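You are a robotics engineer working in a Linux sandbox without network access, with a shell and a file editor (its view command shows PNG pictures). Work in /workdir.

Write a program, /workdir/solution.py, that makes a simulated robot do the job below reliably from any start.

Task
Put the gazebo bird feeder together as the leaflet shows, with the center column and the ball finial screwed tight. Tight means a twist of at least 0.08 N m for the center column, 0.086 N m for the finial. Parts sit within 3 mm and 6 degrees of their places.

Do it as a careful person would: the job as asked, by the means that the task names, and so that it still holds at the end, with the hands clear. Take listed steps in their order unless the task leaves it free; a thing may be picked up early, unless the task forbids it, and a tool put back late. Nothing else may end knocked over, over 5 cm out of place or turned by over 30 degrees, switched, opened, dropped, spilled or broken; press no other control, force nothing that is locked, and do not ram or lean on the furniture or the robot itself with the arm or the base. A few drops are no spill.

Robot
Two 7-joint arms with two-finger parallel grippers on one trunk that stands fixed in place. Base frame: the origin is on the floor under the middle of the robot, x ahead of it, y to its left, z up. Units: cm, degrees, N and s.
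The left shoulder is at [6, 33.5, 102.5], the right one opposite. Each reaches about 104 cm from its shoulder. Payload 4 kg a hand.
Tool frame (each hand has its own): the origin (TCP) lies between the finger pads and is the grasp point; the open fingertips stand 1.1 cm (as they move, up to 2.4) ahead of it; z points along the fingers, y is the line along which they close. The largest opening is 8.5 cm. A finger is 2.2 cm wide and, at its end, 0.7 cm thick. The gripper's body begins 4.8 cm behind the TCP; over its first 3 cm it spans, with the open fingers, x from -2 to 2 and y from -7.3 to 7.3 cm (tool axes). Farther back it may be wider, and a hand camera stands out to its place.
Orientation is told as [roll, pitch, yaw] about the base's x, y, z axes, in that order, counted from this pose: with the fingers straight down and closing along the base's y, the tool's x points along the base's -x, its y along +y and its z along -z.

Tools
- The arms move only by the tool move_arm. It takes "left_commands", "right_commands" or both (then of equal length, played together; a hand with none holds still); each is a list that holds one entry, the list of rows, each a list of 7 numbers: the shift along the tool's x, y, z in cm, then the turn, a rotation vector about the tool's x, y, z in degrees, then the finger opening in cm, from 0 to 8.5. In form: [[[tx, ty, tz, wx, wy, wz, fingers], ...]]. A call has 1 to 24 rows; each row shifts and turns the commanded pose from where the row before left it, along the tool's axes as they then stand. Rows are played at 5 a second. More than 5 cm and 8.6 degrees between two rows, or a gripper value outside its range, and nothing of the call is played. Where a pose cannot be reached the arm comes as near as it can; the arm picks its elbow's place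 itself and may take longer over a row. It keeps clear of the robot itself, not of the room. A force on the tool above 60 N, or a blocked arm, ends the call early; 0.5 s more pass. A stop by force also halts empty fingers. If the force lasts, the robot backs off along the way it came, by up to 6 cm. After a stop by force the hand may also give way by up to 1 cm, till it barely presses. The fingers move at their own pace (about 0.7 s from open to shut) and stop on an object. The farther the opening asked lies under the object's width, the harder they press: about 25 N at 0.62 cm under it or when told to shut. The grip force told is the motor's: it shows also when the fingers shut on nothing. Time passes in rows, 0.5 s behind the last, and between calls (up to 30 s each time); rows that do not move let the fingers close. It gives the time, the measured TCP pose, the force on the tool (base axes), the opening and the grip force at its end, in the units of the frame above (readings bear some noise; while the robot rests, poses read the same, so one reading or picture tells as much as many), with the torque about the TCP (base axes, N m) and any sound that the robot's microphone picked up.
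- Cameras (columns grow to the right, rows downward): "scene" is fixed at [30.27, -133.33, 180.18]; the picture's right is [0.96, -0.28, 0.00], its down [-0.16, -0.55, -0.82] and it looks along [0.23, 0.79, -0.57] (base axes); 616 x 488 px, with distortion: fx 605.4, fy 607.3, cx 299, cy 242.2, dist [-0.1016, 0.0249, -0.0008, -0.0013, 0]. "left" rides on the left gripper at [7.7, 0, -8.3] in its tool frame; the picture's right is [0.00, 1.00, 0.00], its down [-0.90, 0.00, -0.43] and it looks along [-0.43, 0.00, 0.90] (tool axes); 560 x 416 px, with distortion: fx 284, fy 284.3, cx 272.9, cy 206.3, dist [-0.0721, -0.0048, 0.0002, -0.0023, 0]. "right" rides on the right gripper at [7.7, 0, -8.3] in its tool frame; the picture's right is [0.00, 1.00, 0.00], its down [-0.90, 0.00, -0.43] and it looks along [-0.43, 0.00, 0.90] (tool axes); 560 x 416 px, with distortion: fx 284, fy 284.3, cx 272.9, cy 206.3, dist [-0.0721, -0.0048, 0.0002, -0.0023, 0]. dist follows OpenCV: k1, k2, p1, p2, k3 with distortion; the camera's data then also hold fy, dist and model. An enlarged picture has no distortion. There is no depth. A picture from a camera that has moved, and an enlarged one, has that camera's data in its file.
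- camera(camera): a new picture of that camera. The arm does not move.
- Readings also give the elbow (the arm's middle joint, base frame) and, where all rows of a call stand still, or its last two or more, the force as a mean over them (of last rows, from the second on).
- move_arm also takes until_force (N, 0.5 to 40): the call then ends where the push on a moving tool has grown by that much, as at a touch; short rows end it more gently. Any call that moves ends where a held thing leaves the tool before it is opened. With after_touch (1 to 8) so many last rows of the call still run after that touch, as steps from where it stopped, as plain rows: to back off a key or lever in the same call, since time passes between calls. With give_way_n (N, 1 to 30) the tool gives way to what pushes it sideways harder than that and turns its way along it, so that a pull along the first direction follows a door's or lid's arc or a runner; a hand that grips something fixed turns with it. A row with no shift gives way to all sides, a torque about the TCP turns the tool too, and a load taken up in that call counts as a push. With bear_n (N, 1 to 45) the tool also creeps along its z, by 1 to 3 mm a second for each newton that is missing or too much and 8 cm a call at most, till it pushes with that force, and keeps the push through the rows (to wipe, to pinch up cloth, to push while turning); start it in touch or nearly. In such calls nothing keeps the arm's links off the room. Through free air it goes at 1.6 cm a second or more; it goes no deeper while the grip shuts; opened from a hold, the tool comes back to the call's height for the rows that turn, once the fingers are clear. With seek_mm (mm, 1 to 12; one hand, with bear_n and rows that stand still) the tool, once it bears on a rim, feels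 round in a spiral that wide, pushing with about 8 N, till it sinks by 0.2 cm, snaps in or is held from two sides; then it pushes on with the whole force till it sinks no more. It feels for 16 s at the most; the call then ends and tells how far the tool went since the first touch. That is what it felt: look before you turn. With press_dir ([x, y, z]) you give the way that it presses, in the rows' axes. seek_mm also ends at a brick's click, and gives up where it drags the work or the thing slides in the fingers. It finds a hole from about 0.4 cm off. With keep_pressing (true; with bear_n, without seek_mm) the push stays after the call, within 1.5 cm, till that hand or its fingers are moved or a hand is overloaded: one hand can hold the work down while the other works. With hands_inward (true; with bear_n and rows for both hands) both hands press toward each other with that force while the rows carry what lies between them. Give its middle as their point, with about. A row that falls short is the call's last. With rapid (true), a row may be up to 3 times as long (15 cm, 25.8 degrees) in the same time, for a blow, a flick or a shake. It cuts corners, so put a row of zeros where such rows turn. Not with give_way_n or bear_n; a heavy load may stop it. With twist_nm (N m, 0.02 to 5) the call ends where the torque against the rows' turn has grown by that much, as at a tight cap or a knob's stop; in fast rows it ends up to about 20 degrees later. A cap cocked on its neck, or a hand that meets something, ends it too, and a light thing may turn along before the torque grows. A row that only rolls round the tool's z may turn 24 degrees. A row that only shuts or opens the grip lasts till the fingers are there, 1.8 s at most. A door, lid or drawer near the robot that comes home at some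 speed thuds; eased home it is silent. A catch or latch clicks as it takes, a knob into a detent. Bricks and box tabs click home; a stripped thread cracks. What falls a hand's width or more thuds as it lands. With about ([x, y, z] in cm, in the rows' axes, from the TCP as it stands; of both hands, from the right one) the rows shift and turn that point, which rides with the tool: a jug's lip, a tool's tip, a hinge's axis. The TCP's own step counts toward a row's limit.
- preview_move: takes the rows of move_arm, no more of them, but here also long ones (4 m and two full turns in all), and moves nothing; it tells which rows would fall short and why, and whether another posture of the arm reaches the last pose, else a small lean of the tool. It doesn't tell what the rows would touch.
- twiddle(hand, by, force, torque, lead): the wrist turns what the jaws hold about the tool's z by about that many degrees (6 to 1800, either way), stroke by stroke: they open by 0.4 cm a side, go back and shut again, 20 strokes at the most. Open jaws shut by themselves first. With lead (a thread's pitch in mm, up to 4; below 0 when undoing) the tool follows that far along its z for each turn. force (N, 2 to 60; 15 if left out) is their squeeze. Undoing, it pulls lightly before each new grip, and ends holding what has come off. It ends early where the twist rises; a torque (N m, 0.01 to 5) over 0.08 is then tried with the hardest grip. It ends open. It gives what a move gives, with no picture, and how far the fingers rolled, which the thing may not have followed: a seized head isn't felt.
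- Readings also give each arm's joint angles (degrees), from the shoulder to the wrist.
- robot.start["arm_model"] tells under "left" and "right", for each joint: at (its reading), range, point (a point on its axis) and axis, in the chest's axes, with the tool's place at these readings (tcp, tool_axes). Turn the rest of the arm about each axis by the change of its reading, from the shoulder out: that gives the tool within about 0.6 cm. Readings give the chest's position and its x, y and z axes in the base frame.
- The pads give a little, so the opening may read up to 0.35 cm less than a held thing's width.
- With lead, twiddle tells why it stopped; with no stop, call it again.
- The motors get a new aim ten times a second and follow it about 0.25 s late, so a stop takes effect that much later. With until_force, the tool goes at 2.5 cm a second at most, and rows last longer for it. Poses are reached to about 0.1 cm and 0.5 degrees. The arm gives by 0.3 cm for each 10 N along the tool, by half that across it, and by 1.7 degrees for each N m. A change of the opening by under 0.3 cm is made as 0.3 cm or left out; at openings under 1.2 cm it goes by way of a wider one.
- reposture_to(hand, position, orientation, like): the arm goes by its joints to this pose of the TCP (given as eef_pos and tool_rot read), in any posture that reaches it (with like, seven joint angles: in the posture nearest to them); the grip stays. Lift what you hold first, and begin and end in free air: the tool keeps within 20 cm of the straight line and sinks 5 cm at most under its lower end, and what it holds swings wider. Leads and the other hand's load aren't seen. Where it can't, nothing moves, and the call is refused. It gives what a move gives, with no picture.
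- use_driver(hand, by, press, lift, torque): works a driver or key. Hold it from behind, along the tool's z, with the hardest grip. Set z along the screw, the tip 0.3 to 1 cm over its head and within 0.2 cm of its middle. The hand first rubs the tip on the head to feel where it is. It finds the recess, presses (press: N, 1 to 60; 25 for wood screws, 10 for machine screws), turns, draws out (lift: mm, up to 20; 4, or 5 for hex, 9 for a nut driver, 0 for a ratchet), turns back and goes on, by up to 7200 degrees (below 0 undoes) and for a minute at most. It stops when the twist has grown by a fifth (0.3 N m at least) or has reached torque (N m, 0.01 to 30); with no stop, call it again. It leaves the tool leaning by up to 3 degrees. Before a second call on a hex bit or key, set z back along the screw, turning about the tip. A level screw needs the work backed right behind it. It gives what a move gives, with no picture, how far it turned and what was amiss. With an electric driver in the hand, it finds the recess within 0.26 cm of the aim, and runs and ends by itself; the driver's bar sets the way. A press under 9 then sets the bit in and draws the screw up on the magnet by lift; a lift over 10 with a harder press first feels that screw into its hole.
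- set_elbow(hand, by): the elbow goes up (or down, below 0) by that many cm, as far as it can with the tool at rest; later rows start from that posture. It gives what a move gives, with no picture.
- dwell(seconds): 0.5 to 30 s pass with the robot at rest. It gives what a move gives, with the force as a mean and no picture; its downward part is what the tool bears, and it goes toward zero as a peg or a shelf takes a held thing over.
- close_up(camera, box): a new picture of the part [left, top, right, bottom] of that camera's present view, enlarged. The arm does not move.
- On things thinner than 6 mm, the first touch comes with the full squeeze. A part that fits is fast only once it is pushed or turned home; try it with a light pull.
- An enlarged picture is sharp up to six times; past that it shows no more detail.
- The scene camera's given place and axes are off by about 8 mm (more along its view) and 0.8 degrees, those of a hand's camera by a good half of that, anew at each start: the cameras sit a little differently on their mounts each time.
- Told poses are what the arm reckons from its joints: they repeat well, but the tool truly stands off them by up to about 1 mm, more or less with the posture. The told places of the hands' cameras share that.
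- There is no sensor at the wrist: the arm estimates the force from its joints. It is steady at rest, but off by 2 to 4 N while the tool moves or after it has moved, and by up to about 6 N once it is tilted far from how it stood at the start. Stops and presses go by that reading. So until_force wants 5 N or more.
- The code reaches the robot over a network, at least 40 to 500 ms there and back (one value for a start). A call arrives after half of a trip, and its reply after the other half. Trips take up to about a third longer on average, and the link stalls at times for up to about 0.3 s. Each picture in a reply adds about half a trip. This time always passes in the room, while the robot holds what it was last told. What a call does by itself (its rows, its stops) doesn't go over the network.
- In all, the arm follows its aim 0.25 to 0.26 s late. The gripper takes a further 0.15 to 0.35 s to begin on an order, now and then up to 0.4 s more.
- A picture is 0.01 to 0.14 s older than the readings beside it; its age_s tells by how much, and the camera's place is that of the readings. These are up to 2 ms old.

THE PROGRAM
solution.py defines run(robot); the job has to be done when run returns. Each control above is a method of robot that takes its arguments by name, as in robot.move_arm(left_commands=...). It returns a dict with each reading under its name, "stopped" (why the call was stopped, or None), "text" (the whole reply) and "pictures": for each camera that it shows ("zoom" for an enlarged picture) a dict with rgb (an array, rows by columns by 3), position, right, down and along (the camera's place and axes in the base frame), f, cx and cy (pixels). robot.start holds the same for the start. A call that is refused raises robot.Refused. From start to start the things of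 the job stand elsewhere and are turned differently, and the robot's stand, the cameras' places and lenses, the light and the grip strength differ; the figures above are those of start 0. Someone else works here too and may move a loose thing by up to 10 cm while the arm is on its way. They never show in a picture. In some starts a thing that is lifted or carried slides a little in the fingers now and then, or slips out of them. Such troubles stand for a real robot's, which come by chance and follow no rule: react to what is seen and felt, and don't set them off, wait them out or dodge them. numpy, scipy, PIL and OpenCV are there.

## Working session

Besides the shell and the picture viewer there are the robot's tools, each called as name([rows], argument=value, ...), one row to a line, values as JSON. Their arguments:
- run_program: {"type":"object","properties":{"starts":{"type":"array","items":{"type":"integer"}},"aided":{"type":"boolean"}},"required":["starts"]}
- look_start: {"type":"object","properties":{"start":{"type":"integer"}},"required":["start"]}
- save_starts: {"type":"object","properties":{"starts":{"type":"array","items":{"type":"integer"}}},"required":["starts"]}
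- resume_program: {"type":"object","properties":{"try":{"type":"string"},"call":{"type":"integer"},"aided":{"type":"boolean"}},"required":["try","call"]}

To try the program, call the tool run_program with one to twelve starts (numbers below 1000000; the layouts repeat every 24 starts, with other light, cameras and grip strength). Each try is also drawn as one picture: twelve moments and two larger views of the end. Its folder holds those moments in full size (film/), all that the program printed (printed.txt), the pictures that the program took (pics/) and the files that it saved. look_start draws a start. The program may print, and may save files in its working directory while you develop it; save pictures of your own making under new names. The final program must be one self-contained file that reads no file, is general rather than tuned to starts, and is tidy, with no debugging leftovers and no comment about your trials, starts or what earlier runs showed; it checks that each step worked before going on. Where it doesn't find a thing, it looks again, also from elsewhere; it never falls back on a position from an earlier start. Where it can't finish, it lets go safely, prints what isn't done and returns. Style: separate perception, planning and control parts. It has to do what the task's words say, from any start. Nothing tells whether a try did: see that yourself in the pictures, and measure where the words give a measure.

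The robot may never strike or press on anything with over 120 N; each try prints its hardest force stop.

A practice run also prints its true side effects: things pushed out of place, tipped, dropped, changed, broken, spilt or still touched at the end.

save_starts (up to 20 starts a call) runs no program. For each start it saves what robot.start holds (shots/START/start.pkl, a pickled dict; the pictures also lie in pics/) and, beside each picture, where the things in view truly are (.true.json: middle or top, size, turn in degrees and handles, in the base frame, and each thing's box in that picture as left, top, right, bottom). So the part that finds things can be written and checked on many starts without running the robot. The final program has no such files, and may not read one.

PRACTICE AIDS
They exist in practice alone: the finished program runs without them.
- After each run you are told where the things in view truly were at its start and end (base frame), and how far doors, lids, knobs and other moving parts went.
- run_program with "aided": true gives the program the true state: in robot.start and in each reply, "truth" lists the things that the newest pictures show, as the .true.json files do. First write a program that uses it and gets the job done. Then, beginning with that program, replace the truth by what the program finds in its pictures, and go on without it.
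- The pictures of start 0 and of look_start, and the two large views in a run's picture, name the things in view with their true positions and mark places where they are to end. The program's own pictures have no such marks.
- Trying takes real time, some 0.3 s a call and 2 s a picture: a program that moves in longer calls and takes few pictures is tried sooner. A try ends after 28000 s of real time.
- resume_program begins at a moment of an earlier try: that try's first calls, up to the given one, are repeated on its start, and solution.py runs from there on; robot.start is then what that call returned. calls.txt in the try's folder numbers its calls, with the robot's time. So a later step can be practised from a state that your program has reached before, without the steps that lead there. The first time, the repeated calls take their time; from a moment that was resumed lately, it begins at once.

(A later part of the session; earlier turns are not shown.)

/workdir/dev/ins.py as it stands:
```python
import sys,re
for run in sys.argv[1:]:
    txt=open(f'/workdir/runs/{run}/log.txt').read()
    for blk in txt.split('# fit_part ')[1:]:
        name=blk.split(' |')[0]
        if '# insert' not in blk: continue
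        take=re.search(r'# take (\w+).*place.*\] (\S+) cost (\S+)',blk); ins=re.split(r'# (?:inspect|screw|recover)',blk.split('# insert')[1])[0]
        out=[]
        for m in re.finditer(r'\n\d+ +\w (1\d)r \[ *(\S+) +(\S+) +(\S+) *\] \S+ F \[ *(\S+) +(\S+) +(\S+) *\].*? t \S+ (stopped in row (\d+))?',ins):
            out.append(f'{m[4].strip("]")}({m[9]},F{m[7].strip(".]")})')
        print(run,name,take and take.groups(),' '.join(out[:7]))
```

```bash
cd /workdir; cat src/50_job.py; cat dev/tail.py; cat mk.sh
```

```text
# ======================================================================================================
# The job
# ======================================================================================================

LOOKOUTS = [[((64, 16, 102), 85, 5), ((58, 16, 112), 0, 27), ((60, 10, 102), -135, 5)],
            [((52, 34, 103), -100, 5), ((72, 34, 104), 20, 30), ((68, 4, 104), -30, 30)]]
NUDGES = [np.zeros(3)] * 2 + [*(0.08 * heading(np.array([0, 180, 90, 270]))), *(0.16 * heading(SIX_WAYS + 30))]
THREAD_PITCH = 0.1
SEEN = 0.45
ATTEMPTS = 7


class Job:
    """Knows where everything is, and puts the feeder together step by step."""

    def __init__(self, robot):
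        self.arms = Rig(robot).arms
        self.base = Thing(BASE, Frame())
        self.missing = [self.base] + [Thing(kind, Frame()) for kind in (RING, ROOF, RAILING_RACK, POST_RACK, TUBE, FINIAL)]
        self.loose = []
        self.steps = list(STEPS)
        self.part = self.origin = None
        self.setbacks = 0

    @property
    def things(self):
        return families(self.loose)

    @property
    def step(self):
        return self.steps[0]

    @property
    def seat(self):
        return self.base.frame * self.step.seat

    def spare(self, kind):
        return [thing for thing in self.things if thing.kind is kind and thing not in self.base.riders]

    def carrier(self, part):
        return next(thing for thing in self.loose + self.missing if part in thing.family)

    def single_out(self, part):
        """Count the part as a thing of its own, no longer as one that sits in a rack."""
        if self.carrier(part) is not part:
            self.carrier(part).riders.remove(part)
            self.loose.append(part)

    # Looking

    def look_around(self, lookouts):
        views = []
        for side, arm in self.arms.items():
            if not arm.load:
                home = tool_frame(parked(side).p, 0)
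                for place, azimuth, tilt in lookouts:
                    if azimuth < 0 < arm.tool.yaw * SIDES[side] - 90:
                        arm.glide(home, 4.5)
                    arm.glide(tool_frame(np.multiply(place, (1, SIDES[side], 1)), azimuth * SIDES[side], tilt), 4.5)
                    views.append(arm.look())
                arm.glide(home, 4.5)
                arm.park(self.things)
        return views

    def survey(self):
        """Find the kit, and work out from its larger things how the cameras sit on the hands."""
        for arm in self.arms.values():
            arm.rise()
            arm.reposture(parked(arm.side))
        views = self.look_around(LOOKOUTS[0])
        while self.missing[0].kind is not TUBE:
            find(self.missing[0], views, self.things)
            self.loose.append(self.missing.pop(0))
        calibrate(self.loose, views)
        self.take_stock(views)

    def take_stock(self, views):
        """See which things are still in their places, and look for the others, also from elsewhere."""
        held = [arm.load for arm in self.arms.values()]
        for thing in [thing for thing in self.loose if thing not in held]:
            share, count = confirm(thing, views, self.things)
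            if share < SEEN and (count > 30 or thing is self.part):
                self.loose.remove(thing)
                self.missing.append(thing)
        if not self.find_missing(views) and not self.find_missing(views + self.look_around(LOOKOUTS[1])):
            raise Mishap(f"the {self.missing[0].kind.name} is nowhere to be seen")
        if self.part and self.part not in self.loose and support([self.part], views, self.things)[0] < 0.3:
            self.single_out(self.part)
            self.take_stock(views)

    def find_missing(self, views):
        for thing in sorted(self.missing, key=lambda thing: -len(thing.skin)):
            share = 0
            if thing is self.part and thing is not self.base:
                for frame in (self.origin, self.seat.shifted(UP * self.step.turns * THREAD_PITCH)):
                    if share < SEEN:
                        thing.move_to(frame)
                        share = confirm(thing, views, self.things)[0]
            if share >= SEEN or find(thing, views, self.things) >= SEEN:
                self.missing.remove(thing)
                self.loose.append(thing)
        return not self.missing

    def observe(self, arm):
        """Views of the base and the part in work: from the working hand, and from the other where it sees them."""
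        watcher = arm.other
        lookout = plan_lookout(watcher.side, watcher.tool, self.part, self.things + [arm.hand])
        if lookout is not None:
            watcher.travel(lookout, self.things)
        points = skins([self.part] + self.base.family)
        return [view for view in (arm.look(points), watcher.look(points)) if view]

    def track_base(self, views, *guesses):
        track([(Guess.resting(self.base, 0.15, 1), Guess.resting(self.base, 0.8, 12)), *guesses], views, self.things)
        if support(self.base.family, views, self.things)[0] < SEEN:
            raise Mishap("the base is not where it was")

    def measure(self, arm):
        """See how the held part stands to the base."""
        guesses = Guess.held(arm.load, arm.tool, 0.06, 0.6), Guess.held(arm.load, arm.tool, 0.5, 6)
        self.track_base(self.observe(arm), guesses)

    def inspect(self, arm):
        """See that the part stands over its seat, and give how high."""
        part, views = self.part, self.observe(arm)
        height = part.frame.p[2] - self.seat.p[2]
        self.track_base(views)
        part.move_to(self.seat.shifted(UP * height))
        track([(Guess(part, part.frame, (0.05, 0.05, 0.3, 0.5, 0.5, 1)),
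                Guess(part, part.frame, (0.2, 0.2, 0.6, 3, 3, 3)))], views, self.things)
        if support([part], views, self.things)[0] < 0.3 or not self.seated():
            raise Mishap(f"the {part.kind.name} does not sit in its place")
        return part.frame.p[2] - self.seat.p[2]

    def seated(self):
        """Whether the part in work sits in its place, or on its thread if it has one."""
        if not self.part or self.part.kind is not self.step.kind:
            return False
        offset = self.seat.inverse() * self.part.frame
        return length(offset.p[:2]) < 0.3 and arccos(offset.z[2]) < 5 and offset.p[2] < 0.3 + self.step.turns * THREAD_PITCH

    # Handling

    def take(self, transfer):
        """Go to a part, look where exactly it is, and grip it."""
        arm, part = self.arms[transfer.side], transfer.part
        carrier, hold = self.carrier(part), part.frame.inverse() * transfer.pick
        self.part, self.origin, self.setbacks = part, part.frame, 0
        arm.other.park(self.things)
        arm.opening = transfer.grasp.opening
        arm.travel(transfer.pick * STAND_OFF, self.things)
        arm.raise_elbow()
        views = [arm.look(np.vstack([part.skin, near(skins(carrier.family), part.middle, 9)]))]
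        track([(Guess.resting(carrier, 0.15, 1), Guess.resting(carrier, 0.8, 6))], views, self.things)
        if support(carrier.family, views, self.things)[0] < SEEN:
            raise Mishap(f"the {part.kind.name} is not where it was")
        arm.close_in(part.frame * hold, transfer.grasp)
        if not arm.grip():
            raise Mishap(f"the fingers did not close on the {part.kind.name}")
        self.single_out(part)
        miss = arm.tool.inverse() * part.frame * hold
        part.move_to(arm.tool * Frame(miss.p * (1, 0, 1), turn(turn_of(miss.R) * Y_AXIS)) * hold.inverse())
        arm.load = part
        return arm

    def placing(self, arm, goal, rise):
        place = plan_place(arm.side, arm.tool, arm.load, arm.grasp, goal, rise, self.things)
        if place is None:
            raise Mishap(f"the {arm.load.kind.name} sits too badly in the fingers")
        return place

    def carry(self, arm, place, rise):
        arm.travel(place.shifted(UP * rise), self.things)
        arm.raise_elbow()

    def fetch(self, transfer, rise):
        arm = self.take(transfer)
        arm.glide(arm.tool.shifted(UP * LIFT), 0.7)
        self.carry(arm, transfer.place, rise)
        return arm

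    def set_down(self, arm, goal):
        """Lower the held part onto the table, and leave it there."""
        part = arm.load
        place = self.placing(arm, goal, 0).shifted(UP * -0.1)
        if not (arm.feel(place, 7, 0.3) or arm.feel(place, 7, 0.3)) and arm.tool.p[2] > place.p[2] + 1:
            raise Mishap(f"the {part.kind.name} does not come down onto the table")
        arm.leave()
        part.move_to(goal)

    def put_down(self, arm):
        goal = plan_put_down(arm.side, arm.tool, arm.load, arm.grasp, self.things)
        if goal is None:
            raise Mishap(f"there is no room to put the {arm.load.kind.name} down")
        self.carry(arm, self.placing(arm, goal, LIFT), LIFT)
        self.set_down(arm, goal)

    def insert(self, arm):
        """Lower the held part onto its seat, looking again and trying a hair aside where it catches."""
        part, step = arm.load, self.step
        poise = step.engage + 0.7
        if step.entry > poise + 2:
            self.measure(arm)
            place = self.placing(arm, self.seat, step.entry)
            arm.travel(place.shifted(UP * step.entry), self.things)
            for height in (step.entry - 0.6, poise):
                station = place.shifted(UP * height)
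                if not (arm.feel(station, 8) or arm.feel(station, 6)):
                    raise Mishap(f"the {part.kind.name} met something on its way down")
        for nudge in NUDGES:
            self.measure(arm)
            place = self.placing(arm, self.seat, step.entry).shifted(nudge)
            foot = (place * arm.tool.inverse() * part.frame).p
            arm.glide(place.shifted(UP * (poise - 0.15)), 0.4)
            arm.glide(arm.tool.shifted(foot + UP * (step.engage + 0.2) - part.frame.p), 0.2)
            arm.feel(arm.tool.shifted(foot - UP * 0.25 - part.frame.p), 6, 0.15)
            if self.seated():
                return arm.leave()
            arm.glide(arm.tool.shifted(UP * max(poise + foot[2] - part.frame.p[2], 0.7)), 0.4)
        raise Mishap(f"the {part.kind.name} does not go into its seat")

    def screw(self):
        """Turn the part down until it sits on its seat and a whole further turn of the fingers takes it no deeper.

        By then the fingers slip on it or the base turns along, and either takes over twice the twist asked for.
        """
        strokes = plan_strokes(self.part, self.things)
        if strokes is None:
            raise Mishap(f"no hand can turn the {self.part.kind.name}")
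        side, grasp, hold, sweep = strokes
        arm = self.arms[side]
        arm.other.park(self.things)
        arm.opening = grasp.opening
        self.carry(arm, Frame(self.part.frame.p) * spin(-sweep) * hold * STAND_OFF, 0)
        height = self.inspect(arm)
        for turns in [self.step.turns] + [1] * 10:
            axis = Frame(self.seat.p + UP * height)
            arm.close_in(axis * spin(-sweep) * hold, grasp)
            arm.wind(axis, hold, sweep, 360 * turns)
            arm.leave()
            before, height = height, self.inspect(arm)
            if turns == 1 and before - height < 0.4 * THREAD_PITCH and height < 0.25:
                return
        raise Mishap(f"the {self.part.kind.name} does not screw down")

    # The order of work

    def make_room(self):
        """Shift the base to where the arms reach it well, with the finial out of its way."""
        base, last, (finial,) = self.base, STEPS[-1], self.spare(FINIAL)
        shift = plan_site(base, self.steps, self.things)
        site = shift.goal if shift else base.frame
        swept = [Thing(BASE, frame) for frame in between(base.frame, site, 3)]
        later = swept + [t for t in self.things if t is not finial] + [Thing(s.kind, site * s.seat) for s in STEPS[:-1]]
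        direct = plan_transfer([finial], site * last.seat, last.entry, later)
        if direct is None or direct.cost > 4 or clearance(FINIAL.shape, finial.frame[None], skins(swept))[0] < 2.5:
            self.set_aside(finial, site * last.seat, last.entry, later)
        if shift:
            arm = self.take(shift)
            arm.glide(arm.tool.shifted(UP * 0.6), 0.3)
            arm.glide((site * base.frame.inverse() * arm.tool).shifted(UP * 0.6), 1.0)
            self.set_down(arm, site)

    def set_aside(self, part, goal, rise, later):
        transfer = plan_aside(part, goal, rise, self.things, later)
        if transfer:
            self.set_down(self.fetch(transfer, LIFT), transfer.goal)

    def plan_fetch(self):
        """How to fetch the next part. If no hand can, the base is shifted, and then the part laid down anew."""
        step, parts = self.step, self.spare(self.step.kind)

        def lay_anew():
            self.set_aside(parts[0], self.seat, step.entry, [t for t in self.things if t is not parts[0]])

        for remedy in (self.make_room, lay_anew, None):
            transfer = plan_transfer(parts, self.seat, step.entry, self.things)
            if transfer:
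                return transfer
            if remedy:
                remedy()
        raise Mishap(f"no hand can bring the {step.kind.name} to its seat")

    def fit_part(self):
        """Bring the next part to its seat, screw it down if it has a thread, and see that it sits there."""
        step = self.step
        arm = next((arm for arm in self.arms.values() if arm.load), self.arms["left"])
        if arm.load:
            self.carry(arm, self.placing(arm, self.seat, step.entry), step.entry)
        elif not self.seated():
            arm = self.fetch(self.plan_fetch(), step.entry)
        if arm.load:
            self.insert(arm)
        if step.turns:
            self.screw()
        else:
            self.inspect(arm)
        self.part.move_to(self.seat)
        self.loose.remove(self.part)
        self.base.riders.append(self.part)
        self.part = None
        self.steps.pop(0)

    def withdraw(self):
        """Bring both hands up and out of the way. A part that is only being carried stays in its hand."""
        for arm in sorted(self.arms.values(), key=lambda arm: arm.tool.p[2]):
            if arm.grasp and arm.load in (None, self.base):
                arm.leave()
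            arm.rise()
            arm.park(self.things)

    def recover(self):
        """After a mishap: withdraw, see where everything is now, and put down a part that gives trouble again."""
        self.withdraw()
        self.take_stock(self.look_around(LOOKOUTS[0]))
        self.setbacks += 1
        for arm in self.arms.values():
            if arm.load and (self.setbacks > 1 or arm.load.kind is not self.step.kind):
                self.put_down(arm)

    def persist(self, action):
        for attempt in range(1, ATTEMPTS + 1):
            try:
                if attempt > 1:
                    self.recover()
                return action()
            except Mishap as mishap:
                if attempt == ATTEMPTS:
                    raise
                print(f"Looking again, as {mishap}.")

    def assemble(self):
        while self.steps:
            self.persist(self.fit_part)

    def stand_clear(self):
        """End with empty hands, away from the work."""
        for _ in range(3):
            with contextlib.suppress(Mishap):
                self.withdraw()
                for arm in self.arms.values():
                    if arm.load:
                        self.put_down(arm)
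                        self.withdraw()
                return

    def run(self):
        try:
            self.survey()
            self.persist(self.make_room)
            self.assemble()
            print("The bird feeder is put together.")
        except Mishap as mishap:
            print(f"Stopped, as {mishap}. Not done: {', '.join(step.kind.name for step in self.steps)}.")
        self.stand_clear()


def run(robot):
    Job(robot).run()


# ---- dev hooks ----
import pickle, time, traceback
np.set_printoptions(precision=2,suppress=True,linewidth=220)
LOG=open('log.txt','w'); DEV={'n':0,'truth':[],'t0':time.time(),'views':[]}
TRUE={'base':'feeder base','eave ring':'eave ring','roof':'shingle roof','seed tube':'seed tube','post':'gazebo post','railing':'gazebo railing'}
def log(*a): print(*a,file=LOG); LOG.flush()
def ang(f):
    a,r,p=Rotation.from_matrix(f.R@FINGERS_DOWN).as_euler('ZXY',degrees=True); return f'{a:.0f}/{-p:.1f}/{r:.1f}'
def err(t):
    c=[x for x in DEV['truth'] if x['name']==TRUE.get(t.kind.name)]
    if not c: return ''
    m=t.frame.p+t.frame.z*t.kind.shape.corners[:,2].max()/2
    x=min(c,key=lambda x:length(np.array(x['centre'])-m)); return f"ERR {m-x['centre']} yaw {wrap(t.frame.yaw-x['yaw'],t.kind.period) if t.kind.period else 0:.1f} truetilt {x['tilt']}"
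def desc(t): return f'{t.kind.name} {t.frame.p} yaw {t.frame.yaw:.1f} lean {np.degrees(t.frame.z[:2]).round(1)}'
def pack(t): return (t.kind.name,np.array(t.frame.p),np.array(t.frame.R),[pack(r) for r in t.riders])
_call=Rig.call
def call(self,control,**k):
    r=_call(self,control,**k); DEV['n']+=1
    side=k.get('hand') or k.get('camera') or ('left' if 'left_commands' in k else 'right')
    if control=='close_up':
        if r.get('truth'):
            names={t['name'] for t in r['truth']}; DEV['truth']=(DEV['truth'] if DEV.get('last')=='close_up' else [])+r['truth']
        p=dict(r['pictures']['zoom']); p['rgb']=cv2.imencode('.png',p['rgb'])[1]
        pickle.dump(dict(pic=p,side=side,reading={a:b for a,b in self.reading.items() if a.startswith(('left_','right_'))},mounts=dict(self.mounts),truth=r.get('truth'),world=[pack(t) for t in DEV['job'].loose]),open('v%04d.pkl'%DEV['n'],'wb'))
        log(DEV['n'],'   look',side[0],r['pictures']['zoom']['f'])
    else:
        a=self.arms[side]; extra=[x[:60] for x in r if not x.startswith(('left_','right_','chest')) and x not in('text','truth','pictures','time','stopped') and 'joints allow' not in x and not x.startswith('stopped')]; extra=[(x,str(r.get(x))[:80]) for x in extra]
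        rows=k.get(side+'_commands')
        log(DEV['n'],'  ',side[0],f'{len(rows[0])}r' if rows else control,a.tool.p,ang(a.tool),'F',a.reading('contact_force').round(0),'Tz',a.reading('wrist_torque')[2],'g',a.width,round(float(a.reading('grip_force'))),'q',a.reading('joint angles').round().astype(int),'t',r.get('time'),(r['stopped'] or '')[:110].replace('the force on the tool changed by as much as was asked','FORCE').split('; the comm')[0],extra or '')
    DEV['last']=control
    return r
Rig.call=call
_track=track
def track(guesses,views,things):
    before=[g[0].thing.frame for g in guesses]; out=_track(guesses,views,things)
    for g,b in zip(guesses,before):
        t=g[0].thing; log('  track',desc(t),'moved',t.frame.p-b.p,turn_of(t.frame.R@b.R.T).round(1),'sup',[('%.2f/%d'%support(t.family,[v],things)) for v in views],err(t))
    return out
def traced(cls,name):
    f=getattr(cls,name)
    def g(self,*a,**k):
        txt=[]
        for x in a:
            if isinstance(x,Transfer): txt.append(f'{x.side} {desc(x.part)} pick {ang(x.pick)} place {x.place.p} {ang(x.place)} cost {x.cost:.1f}')
            if isinstance(x,Step): txt.append(x.kind.name)
            if isinstance(x,Thing): txt.append(desc(x))
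        if name=='fit_part': txt.append(self.step.kind.name)
        log('#',name,*txt,'| call',DEV['n'],'real %.0f'%(time.time()-DEV['t0']))
        if name in('fit_part','screw','make_room','recover'):
            pickle.dump(dict(world=[pack(t) for t in self.loose],missing=[pack(t) for t in self.missing],part=next((i for i,t in enumerate(families(self.loose+self.missing)) if t is self.part),None),origin=self.origin is not None and (np.array(self.origin.p),np.array(self.origin.R)),setbacks=self.setbacks,arms={s:(a.opening,a.load is not None,next(((k.name,i) for k,gs in GRASPS.items() for i,x in enumerate(gs) if x is a.grasp),None)) for s,a in self.arms.items()},mounts=self.arms['left'].rig.mounts,steps=[next(i for i,s in enumerate(STEPS) if s is x) for x in self.steps]),open('s%04d.pkl'%DEV['n'],'wb'))
        out=f(self,*a,**k)
        if name=='inspect': o=self.seat.inverse()*self.part.frame; log('  INSPECT',self.part.kind.name,o.p.round(3).tolist(),turn_of(o.R).round(1))
        return out
    setattr(cls,name,g)
for n in ('survey','make_room','take','insert','screw','fit_part','set_aside','put_down','recover','take_stock','inspect'):
    if hasattr(Job,n): traced(Job,n)
_mi=Mishap.__init__
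def mi(self,*a):
    _mi(self,*a); log('!!! MISHAP',*a,'| call',DEV['n']); k=('m',len(DEV['job'].steps)); DEV[k]=DEV.get(k,0)+1
    if DEV[k]>3: raise RuntimeError('dev abort')
_seated=Job.seated
def seated(self):
    out=_seated(self)
    if any(a.load for a in self.arms.values()): o=self.seat.inverse()*self.part.frame; log('  TRY',self.part.kind.name,o.p,wrap(o.yaw,60).round(1),np.degrees(o.z[:2]).round(1),out)
    return out
Job.seated=seated
Mishap.__init__=mi
def restore(job,state):
    K={k.name:k for k in (BASE,COLUMN,TUBE,RAILING,POST,RING,ROOF,FINIAL,RAILING_RACK,POST_RACK)}
    def un(x):
        t=Thing(K[x[0]],Frame(x[1],x[2])); t.riders=[un(r) for r in x[3]]; return t
    job.loose=[un(x) for x in state['world']]; job.arms['left'].rig.mounts.update(state['mounts']); job.steps=[STEPS[i] for i in state['steps']]
    job.missing=[un(x) for x in state['missing']]; every=families(job.loose+job.missing); job.base=next(t for t in every if t.kind is BASE)
    job.part=None if state['part'] is None else every[state['part']]; job.origin=Frame(*state['origin']) if state['origin'] else None; job.setbacks=state['setbacks']
    for s,(o,l,g) in state['arms'].items():
        a=job.arms[s]; a.opening=o; a.load=job.part if l else None; a.grasp=g and GRASPS[K[g[0]]][g[1]]
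_find=find
def find(thing,views,things):
    out=_find(thing,views,things); log('  find',desc(thing),out,err(thing)); return out
_confirm=confirm
def confirm(thing,views,things):
    out=_confirm(thing,views,things); log('  confirm',desc(thing),'%.2f/%d'%out,err(thing)); return out
RESUME=None
def run(robot):
    job=DEV['job']=Job(robot)
    try:
        if RESUME: RESUME(job)
        else: job.run()
    except Exception:
        log(traceback.format_exc()); print(traceback.format_exc()[-400:])
    log('end real %.0f'%(time.time()-DEV['t0']))
#!/bin/bash
# mk.sh -> final; mk.sh dev [extra.py]
cd /workdir; cat src/[0-9]*.py > solution.py
[ "$1" = dev ] && cat dev/tail.py $2 >> solution.py
python3 -m py_compile solution.py && wc -l solution.py
```

```bash
cd /workdir; for s in 1 2 4 5 6 9; do echo "== $s"; grep -n "MISHAP\|^end\|Traceback" runs/020_start$s/log.txt | cut -c1-220; done; python3 dev/ins.py runs/020_start* 2>&1 | tail -40
```

```text
== 1
416:!!! MISHAP reposture_to was refused: it found no way there; nothing moved | call 309
451:!!! MISHAP reposture_to was refused: it found no way there; nothing moved | call 331
525:!!! MISHAP reposture_to was refused: it found no way there; nothing moved | call 378
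1111:!!! MISHAP the finial does not sit in its place | call 801
1155:!!! MISHAP the base is not where it was | call 832
1183:!!! MISHAP the base is nowhere to be seen | call 852
1211:!!! MISHAP the base is nowhere to be seen | call 873
1212:Traceback (most recent call last):
1240:end real 2918
== 2
997:end real 2341
== 4
997:end real 2086
== 5
343:!!! MISHAP reposture_to was refused: it found no way there; nothing moved | call 261
379:!!! MISHAP the right hand fell short | call 286
856:!!! MISHAP no hand can bring the eave ring to its seat | call 604
894:!!! MISHAP no hand can bring the eave ring to its seat | call 630
925:!!! MISHAP no hand can bring the eave ring to its seat | call 649
954:!!! MISHAP no hand can bring the eave ring to its seat | call 666
955:Traceback (most recent call last):
980:end real 1545
== 6
836:!!! MISHAP the right hand's fingers met something | call 587
1121:end real 2293
== 9
1018:end real 2020
Traceback (most recent call last):
  File "/workdir/dev/ins.py", line 3, in <module>
    txt=open(f'/workdir/runs/{run}/log.txt').read()
        ~~~~^^^^^^^^^^^^^^^^^^^^^^^^^^^^^^^^
FileNotFoundError: [Errno 2] No such file or directory: '/workdir/runs/runs/020_start1/log.txt'
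```

```bash
cd /workdir; sed -n 400,455p runs/020_start1/log.txt | cut -c1-250; echo ...; sed -n 512,528p runs/020_start1/log.txt | cut -c1-250
```

```text
297    r 10r [ 52.37 -33.07  82.11] -102/-39.8/0.0 F [-1.  2. -1.] Tz -0.07 g 1.65 0 q [-18  45  10 103 -56  60 -35] t 749.0  
298    r 5r [ 52.7  -31.66  80.45] -103/-39.9/-0.1 F [ 1.  2. -4.] Tz 0.07 g 1.65 0 q [-17  46   9 104 -58  57 -34] t 750.8  
299    r 1r [ 52.79 -31.39  80.12] -103/-40.2/-0.2 F [ 1.  2. -3.] Tz 0.05 g 1.65 0 q [-17  47   8 104 -58  57 -34] t 751.7  
300    r 1r [ 52.8  -31.38  80.13] -103/-40.2/-0.2 F [ 1.  2. -3.] Tz 0.01 g 0.91 25 q [-17  47   8 104 -58  57 -34] t 753.3  
301    r 7r [ 52.86 -31.32  83.62] -103/-40.2/-0.2 F [ 1.  3. -2.] Tz -0.01 g 0.91 25 q [-17  43  10 104 -56  60 -38] t 755.5  
302    r 18r [ 56.6  -25.89  98.51] 16/11.1/-0.3 F [ 2.  2. -5.] Tz -0.08 g 0.91 25 q [ 7 23  0 90 -2 56 10] t 762.8  
303    r 18r [59.9  -6.92 87.21] 132/-39.9/-0.3 F [ 3.  2. -1.] Tz -0.45 g 0.91 25 q [42 50 -6 76 49 67 60] t 767.1  
# insert | call 303 real 855
304    look r 219.2
305    look l 872.4
  track base [65.96 -4.33 73.83] yaw 12.3 lean [-0.  0.] moved [ 0.01  0.01 -0.01] [-0.   0.   0.1] sup ['0.88/514', '0.85/686'] ERR [ 0.06 -0.02 -0.17] yaw 0.3 truetilt 0
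  track railing [61.38 -8.49 81.65] yaw -47.9 lean [-0.2 -0.3] moved [ 0.04 -0.02  0.11] [-0.2 -0.2 -0. ] sup ['1.00/25', '0.89/28'] ERR [ 0.07 -0.1  -0.05] yaw 0.1 truetilt 1
306    r 2r [59.89 -6.92 86.51] 132/-39.6/0.2 F [ 3.  2. -2.] Tz -0.5 g 0.91 25 q [42 51 -6 76 49 66 60] t 769.8  
307    r 8r [59.92 -6.96 82.67] 133/-40.1/0.3 F [ 2.  0. -1.] Tz -0.25 g 0.88 25 q [43 54 -5 78 51 63 57] t 772.2  
308    l 19r [ 42.    17.15 123.12] -16/18.0/0.4 F [ 2. -1. -1.] Tz -0.09 g 8.47 0 q [ 12   0 -14  76   3  87 -10] t 779.4  
309    l 24r [ 37.93  10.54 115.52] -69/2.5/27.4 F [ 1. -1.  1.] Tz -0.11 g 8.47 0 q [ 27   2 -29  91  28  79  10] t 782.0  [('left hand out of reach, approached as far as the arm can', 'row 9 (row 9: the arm would meet the other arm; short by 1.2 cm
!!! MISHAP reposture_to was refused: it found no way there; nothing moved | call 309
# recover | call 309 real 878
310    r 16r [59.86 -7.   92.45] 133/-40.1/0.3 F [ 2.  2. -2.] Tz -0.49 g 0.88 25 q [ 32  49 -26  73  60  80  60] t 785.1  [('right hand out of reach, approached as far as the arm can', 'row 7 (row 7: the arm would meet the other arm; short by 2.0 cm
311    r 20r [ 48.26 -21.97 117.42] -6/9.2/0.2 F [ 2.  3. -3.] Tz -0.12 g 0.88 25 q [  3  12 -18  71   8  89 -26] t 792.8  
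312    r 17r [ 50.12 -38.02 110.02] -115/-24.8/0.4 F [ 0.  3. -1.] Tz -0.04 g 0.88 25 q [-21  15   3  84 -26  81 -86] t 797.1  
313    l 10r [ 40.71  22.78 125.59] -10/23.4/-0.3 F [-0. -1. -0.] Tz -0.14 g 8.47 0 q [ 9 -8 -8 80  2 85 -7] t 800.3  
314    l 19r [ 50.03  37.99 110.02] 115/-25.0/0.0 F [-1. -1.  1.] Tz 0.04 g 8.47 0 q [-14  15  14  84 -29  83 -84] t 805.0  
315    l 9r [ 63.94  15.89 101.97] 85/5.2/-0.2 F [-0.  0. -1.] Tz -0.08 g 8.47 0 q [  22   44    9   45   -2   92 -101] t 807.6  
316    look l 271.6
317    l 13r [ 58.07  16.05 112.06] 0/27.0/0.0 F [1. 1. 0.] Tz -0.33 g 8.47 0 q [ 20  15  -5  82  14  59 -30] t 811.4  
318    look l 271.6
319    l 20r [ 59.97   9.97 101.89] -135/5.2/0.0 F [-1.  0.  1.] Tz 0.04 g 8.47 0 q [  9  46 -32  48  17  92 103] t 816.7  
320    look l 271.6
321    l 19r [ 50.    38.05 110.11] 0/-0.0/0.1 F [-1. -2.  0.] Tz 0.01 g 8.47 0 q [-8 18 -2 75  1 87  6] t 821.7  
322    l 17r [ 49.98  37.98 109.97] 115/-25.0/0.1 F [-2. -1.  0.] Tz 0.02 g 8.47 0 q [-11  15  17  85 -30  83 -83] t 825.9  
# take_stock | call 322 real 935
  confirm base [65.96 -4.33 73.87] yaw 12.1 lean [-0.  0.] 0.73/2176 ERR [ 0.06 -0.03 -0.13] yaw 0.1 truetilt 0
  confirm eave ring [ 68.36 -48.53  74.02] yaw 45.4 lean [0. 0.] 0.00/0 ERR [ 0.06 -0.03  0.02] yaw 0.4 truetilt 0
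  confirm roof [76.26 20.45 74.06] yaw 19.1 lean [-0. -0.] 0.69/927 ERR [-0.04 -0.05  0.06] yaw -0.9 truetilt 0
  confirm railing rack [ 56.8  -23.74  73.91] yaw 77.5 lean [-0.  0.] 0.85/393 
  confirm post rack [55.05 14.79 73.98] yaw -93.3 lean [ 0. -0.] 0.73/1063 
  confirm finial [63.97 37.93 73.99] yaw -0.0 lean [-0. -0.] 0.80/113 
# fit_part railing | call 322 real 936
323    r 19r [ 56.86 -12.54  97.77] 12/17.7/0.2 F [ 3. -0. -2.] Tz -0.04 g 0.88 25 q [ 10  26 -20  91  17  48 -24] t 834.0  
324    r 18r [59.87 -6.94 87.11] 132/-40.2/0.0 F [ 3.  4. -3.] Tz -0.52 g 0.88 25 q [ 33  53 -24  76  62  75  54] t 838.4  
325    r set_elbow [59.87 -6.96 87.18] 132/-40.0/0.4 F [ 2.  1. -3.] Tz -0.35 g 0.88 25 q [ 36  52 -18  76  58  73  57] t 839.8  [('right hand out of reach, approached as far as the arm can', 'row 1')]
# insert | call 325 real 957
326    look r 217.2
327    look l 865.9
  track base [65.94 -4.3  73.86] yaw 12.3 lean [-0.   0.1] moved [-0.02  0.03 -0.01] [-0.   0.   0.1] sup ['0.88/518', '0.85/687'] ERR [ 0.04 -0.   -0.14] yaw 0.3 truetilt 0
  track railing [61.42 -8.67 81.69] yaw -47.8 lean [-0.2  0.8] moved [ 0.1  -0.1   0.06] [-0.5 -0.5 -0. ] sup ['1.00/26', '0.96/28'] ERR [ 0.01 -0.03  0.09] yaw 0.2 truetilt 2
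328    r 2r [59.73 -6.89 86.43] 132/-39.4/-0.4 F [ 2.  0. -2.] Tz -0.25 g 0.88 25 q [ 36  52 -18  77  58  71  55] t 842.4  
329    r 8r [59.85 -6.82 82.77] 132/-39.3/0.2 F [ 1.  1. -4.] Tz -0.29 g 0.88 25 q [ 36  55 -17  77  59  69  53] t 844.8  
330    l 10r [ 35.51  22.33 117.69] 71/10.4/0.1 F [ 0. -2. -0.] Tz -0.08 g 8.47 0 q [ 22   1  -7  82  10  98 -99] t 850.3  
331    l 20r [ 27.88  -1.13 113.96] -42/25.1/-3.2 F [ 0.  0. -2.] Tz 0.0 g 8.47 0 q [ 41  -5 -18  99   4  61 -19] t 854.3  [('left hand out of reach, approached as far as the arm can', 'row 16 (row 16: the arm would meet the other arm; short by 0.4 c
!!! MISHAP reposture_to was refused: it found no way there; nothing moved | call 331
# recover | call 331 real 979
332    r 16r [ 59.84  -6.82 109.98] 132/-39.3/0.2 F [ 1.  2. -3.] Tz -0.41 g 0.88 25 q [ 36  40 -21  54  52  95  81] t 858.6  
333    r 18r [ 48.55 -31.99 118.39] 33/40.9/-0.2 F [ 3.  3. -3.] Tz -0.13 g 0.88 24 q [-27  -5  -5 100 -37  64  65] t 866.0  
334    r 22r [ 50.02 -38.01 110.02] -115/-25.3/0.1 F [ 1.  2. -2.] Tz 0.07 g 0.88 25 q [-28  15  -5  84 -24  80 -88] t 871.1  
...
# inspect | call 373 real 1136
374    look r 245.4
375    look l 687.9
  track base [66.01 -4.3  73.85] yaw 12.2 lean [-0.   0.1] moved [ 0.03  0.03 -0.  ] [-0.   0.  -0.1] sup ['0.88/531', '0.84/496'] ERR [ 0.11  0.   -0.15] yaw 0.2 truetilt 0
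  track railing [61.4  -8.48 75.08] yaw -48.0 lean [-0.1  0.2] moved [ 0.01  0.   -0.15] [-0.2 -0.1 -0.2] sup ['0.93/45', '0.89/44'] ERR [ 0.1   0.03 -0.12] yaw 0.0 truetilt 0
  INSPECT railing [0.007, 0.011, 0.021] [-0.1 -0.2 -0.2]
# fit_part railing | call 375 real 1138
# make_room | call 375 real 1138
# set_aside railing [ 60.25 -18.1   74.52] yaw 77.4 lean [-0.  0.] | call 375 real 1142
# take right railing [ 60.25 -18.1   74.52] yaw 77.4 lean [-0.  0.] pick -103/-33.0/0.0 place [ 55.67 -41.92  79.69] -90/-33.0/0.0 cost 8.7 | call 375 real 1144
376    l 17r [ 24.54   5.76 103.77] -87/10.9/0.1 F [ 0. -0. -1.] Tz -0.06 g 8.47 0 q [ 21  -2 -27 111  -8  62  42] t 983.9  
377    l 17r [ 24.53   5.74 103.74] -87/10.9/0.1 F [ 0. -0. -1.] Tz -0.05 g 8.47 0 q [ 21  -2 -27 111  -8  62  42] t 985.0  [('left hand out of reach, approached as far as the arm can', 'row 1 (row 1: the arm would meet the other arm; short by 0.6 cm
378    l 6r [ 24.53   5.75 103.74] -87/10.9/0.1 F [ 0. -0. -1.] Tz -0.03 g 8.47 0 q [ 21  -2 -27 111  -8  62  42] t 986.0  [('left hand out of reach, approached as far as the arm can', 'row 1 (row 1: the arm would meet the other arm; short by 0.5 cm 
!!! MISHAP reposture_to was refused: it found no way there; nothing moved | call 378
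# recover | call 378 real 1157
379    r 14r [ 56.88  -3.65 110.04] 132/-40.3/-0.1 F [ 3. -0. -4.] Tz -0.37 g 1.65 0 q [46 39 -7 54 44 94 81] t 990.0  
380    r 20r [ 40.49 -32.5  112.35] -2/4.5/0.0 F [ 2.  2. -3.] Tz 0.06 g 1.65 0 q [16  0 16 92  0 83 -2] t 995.8  
```

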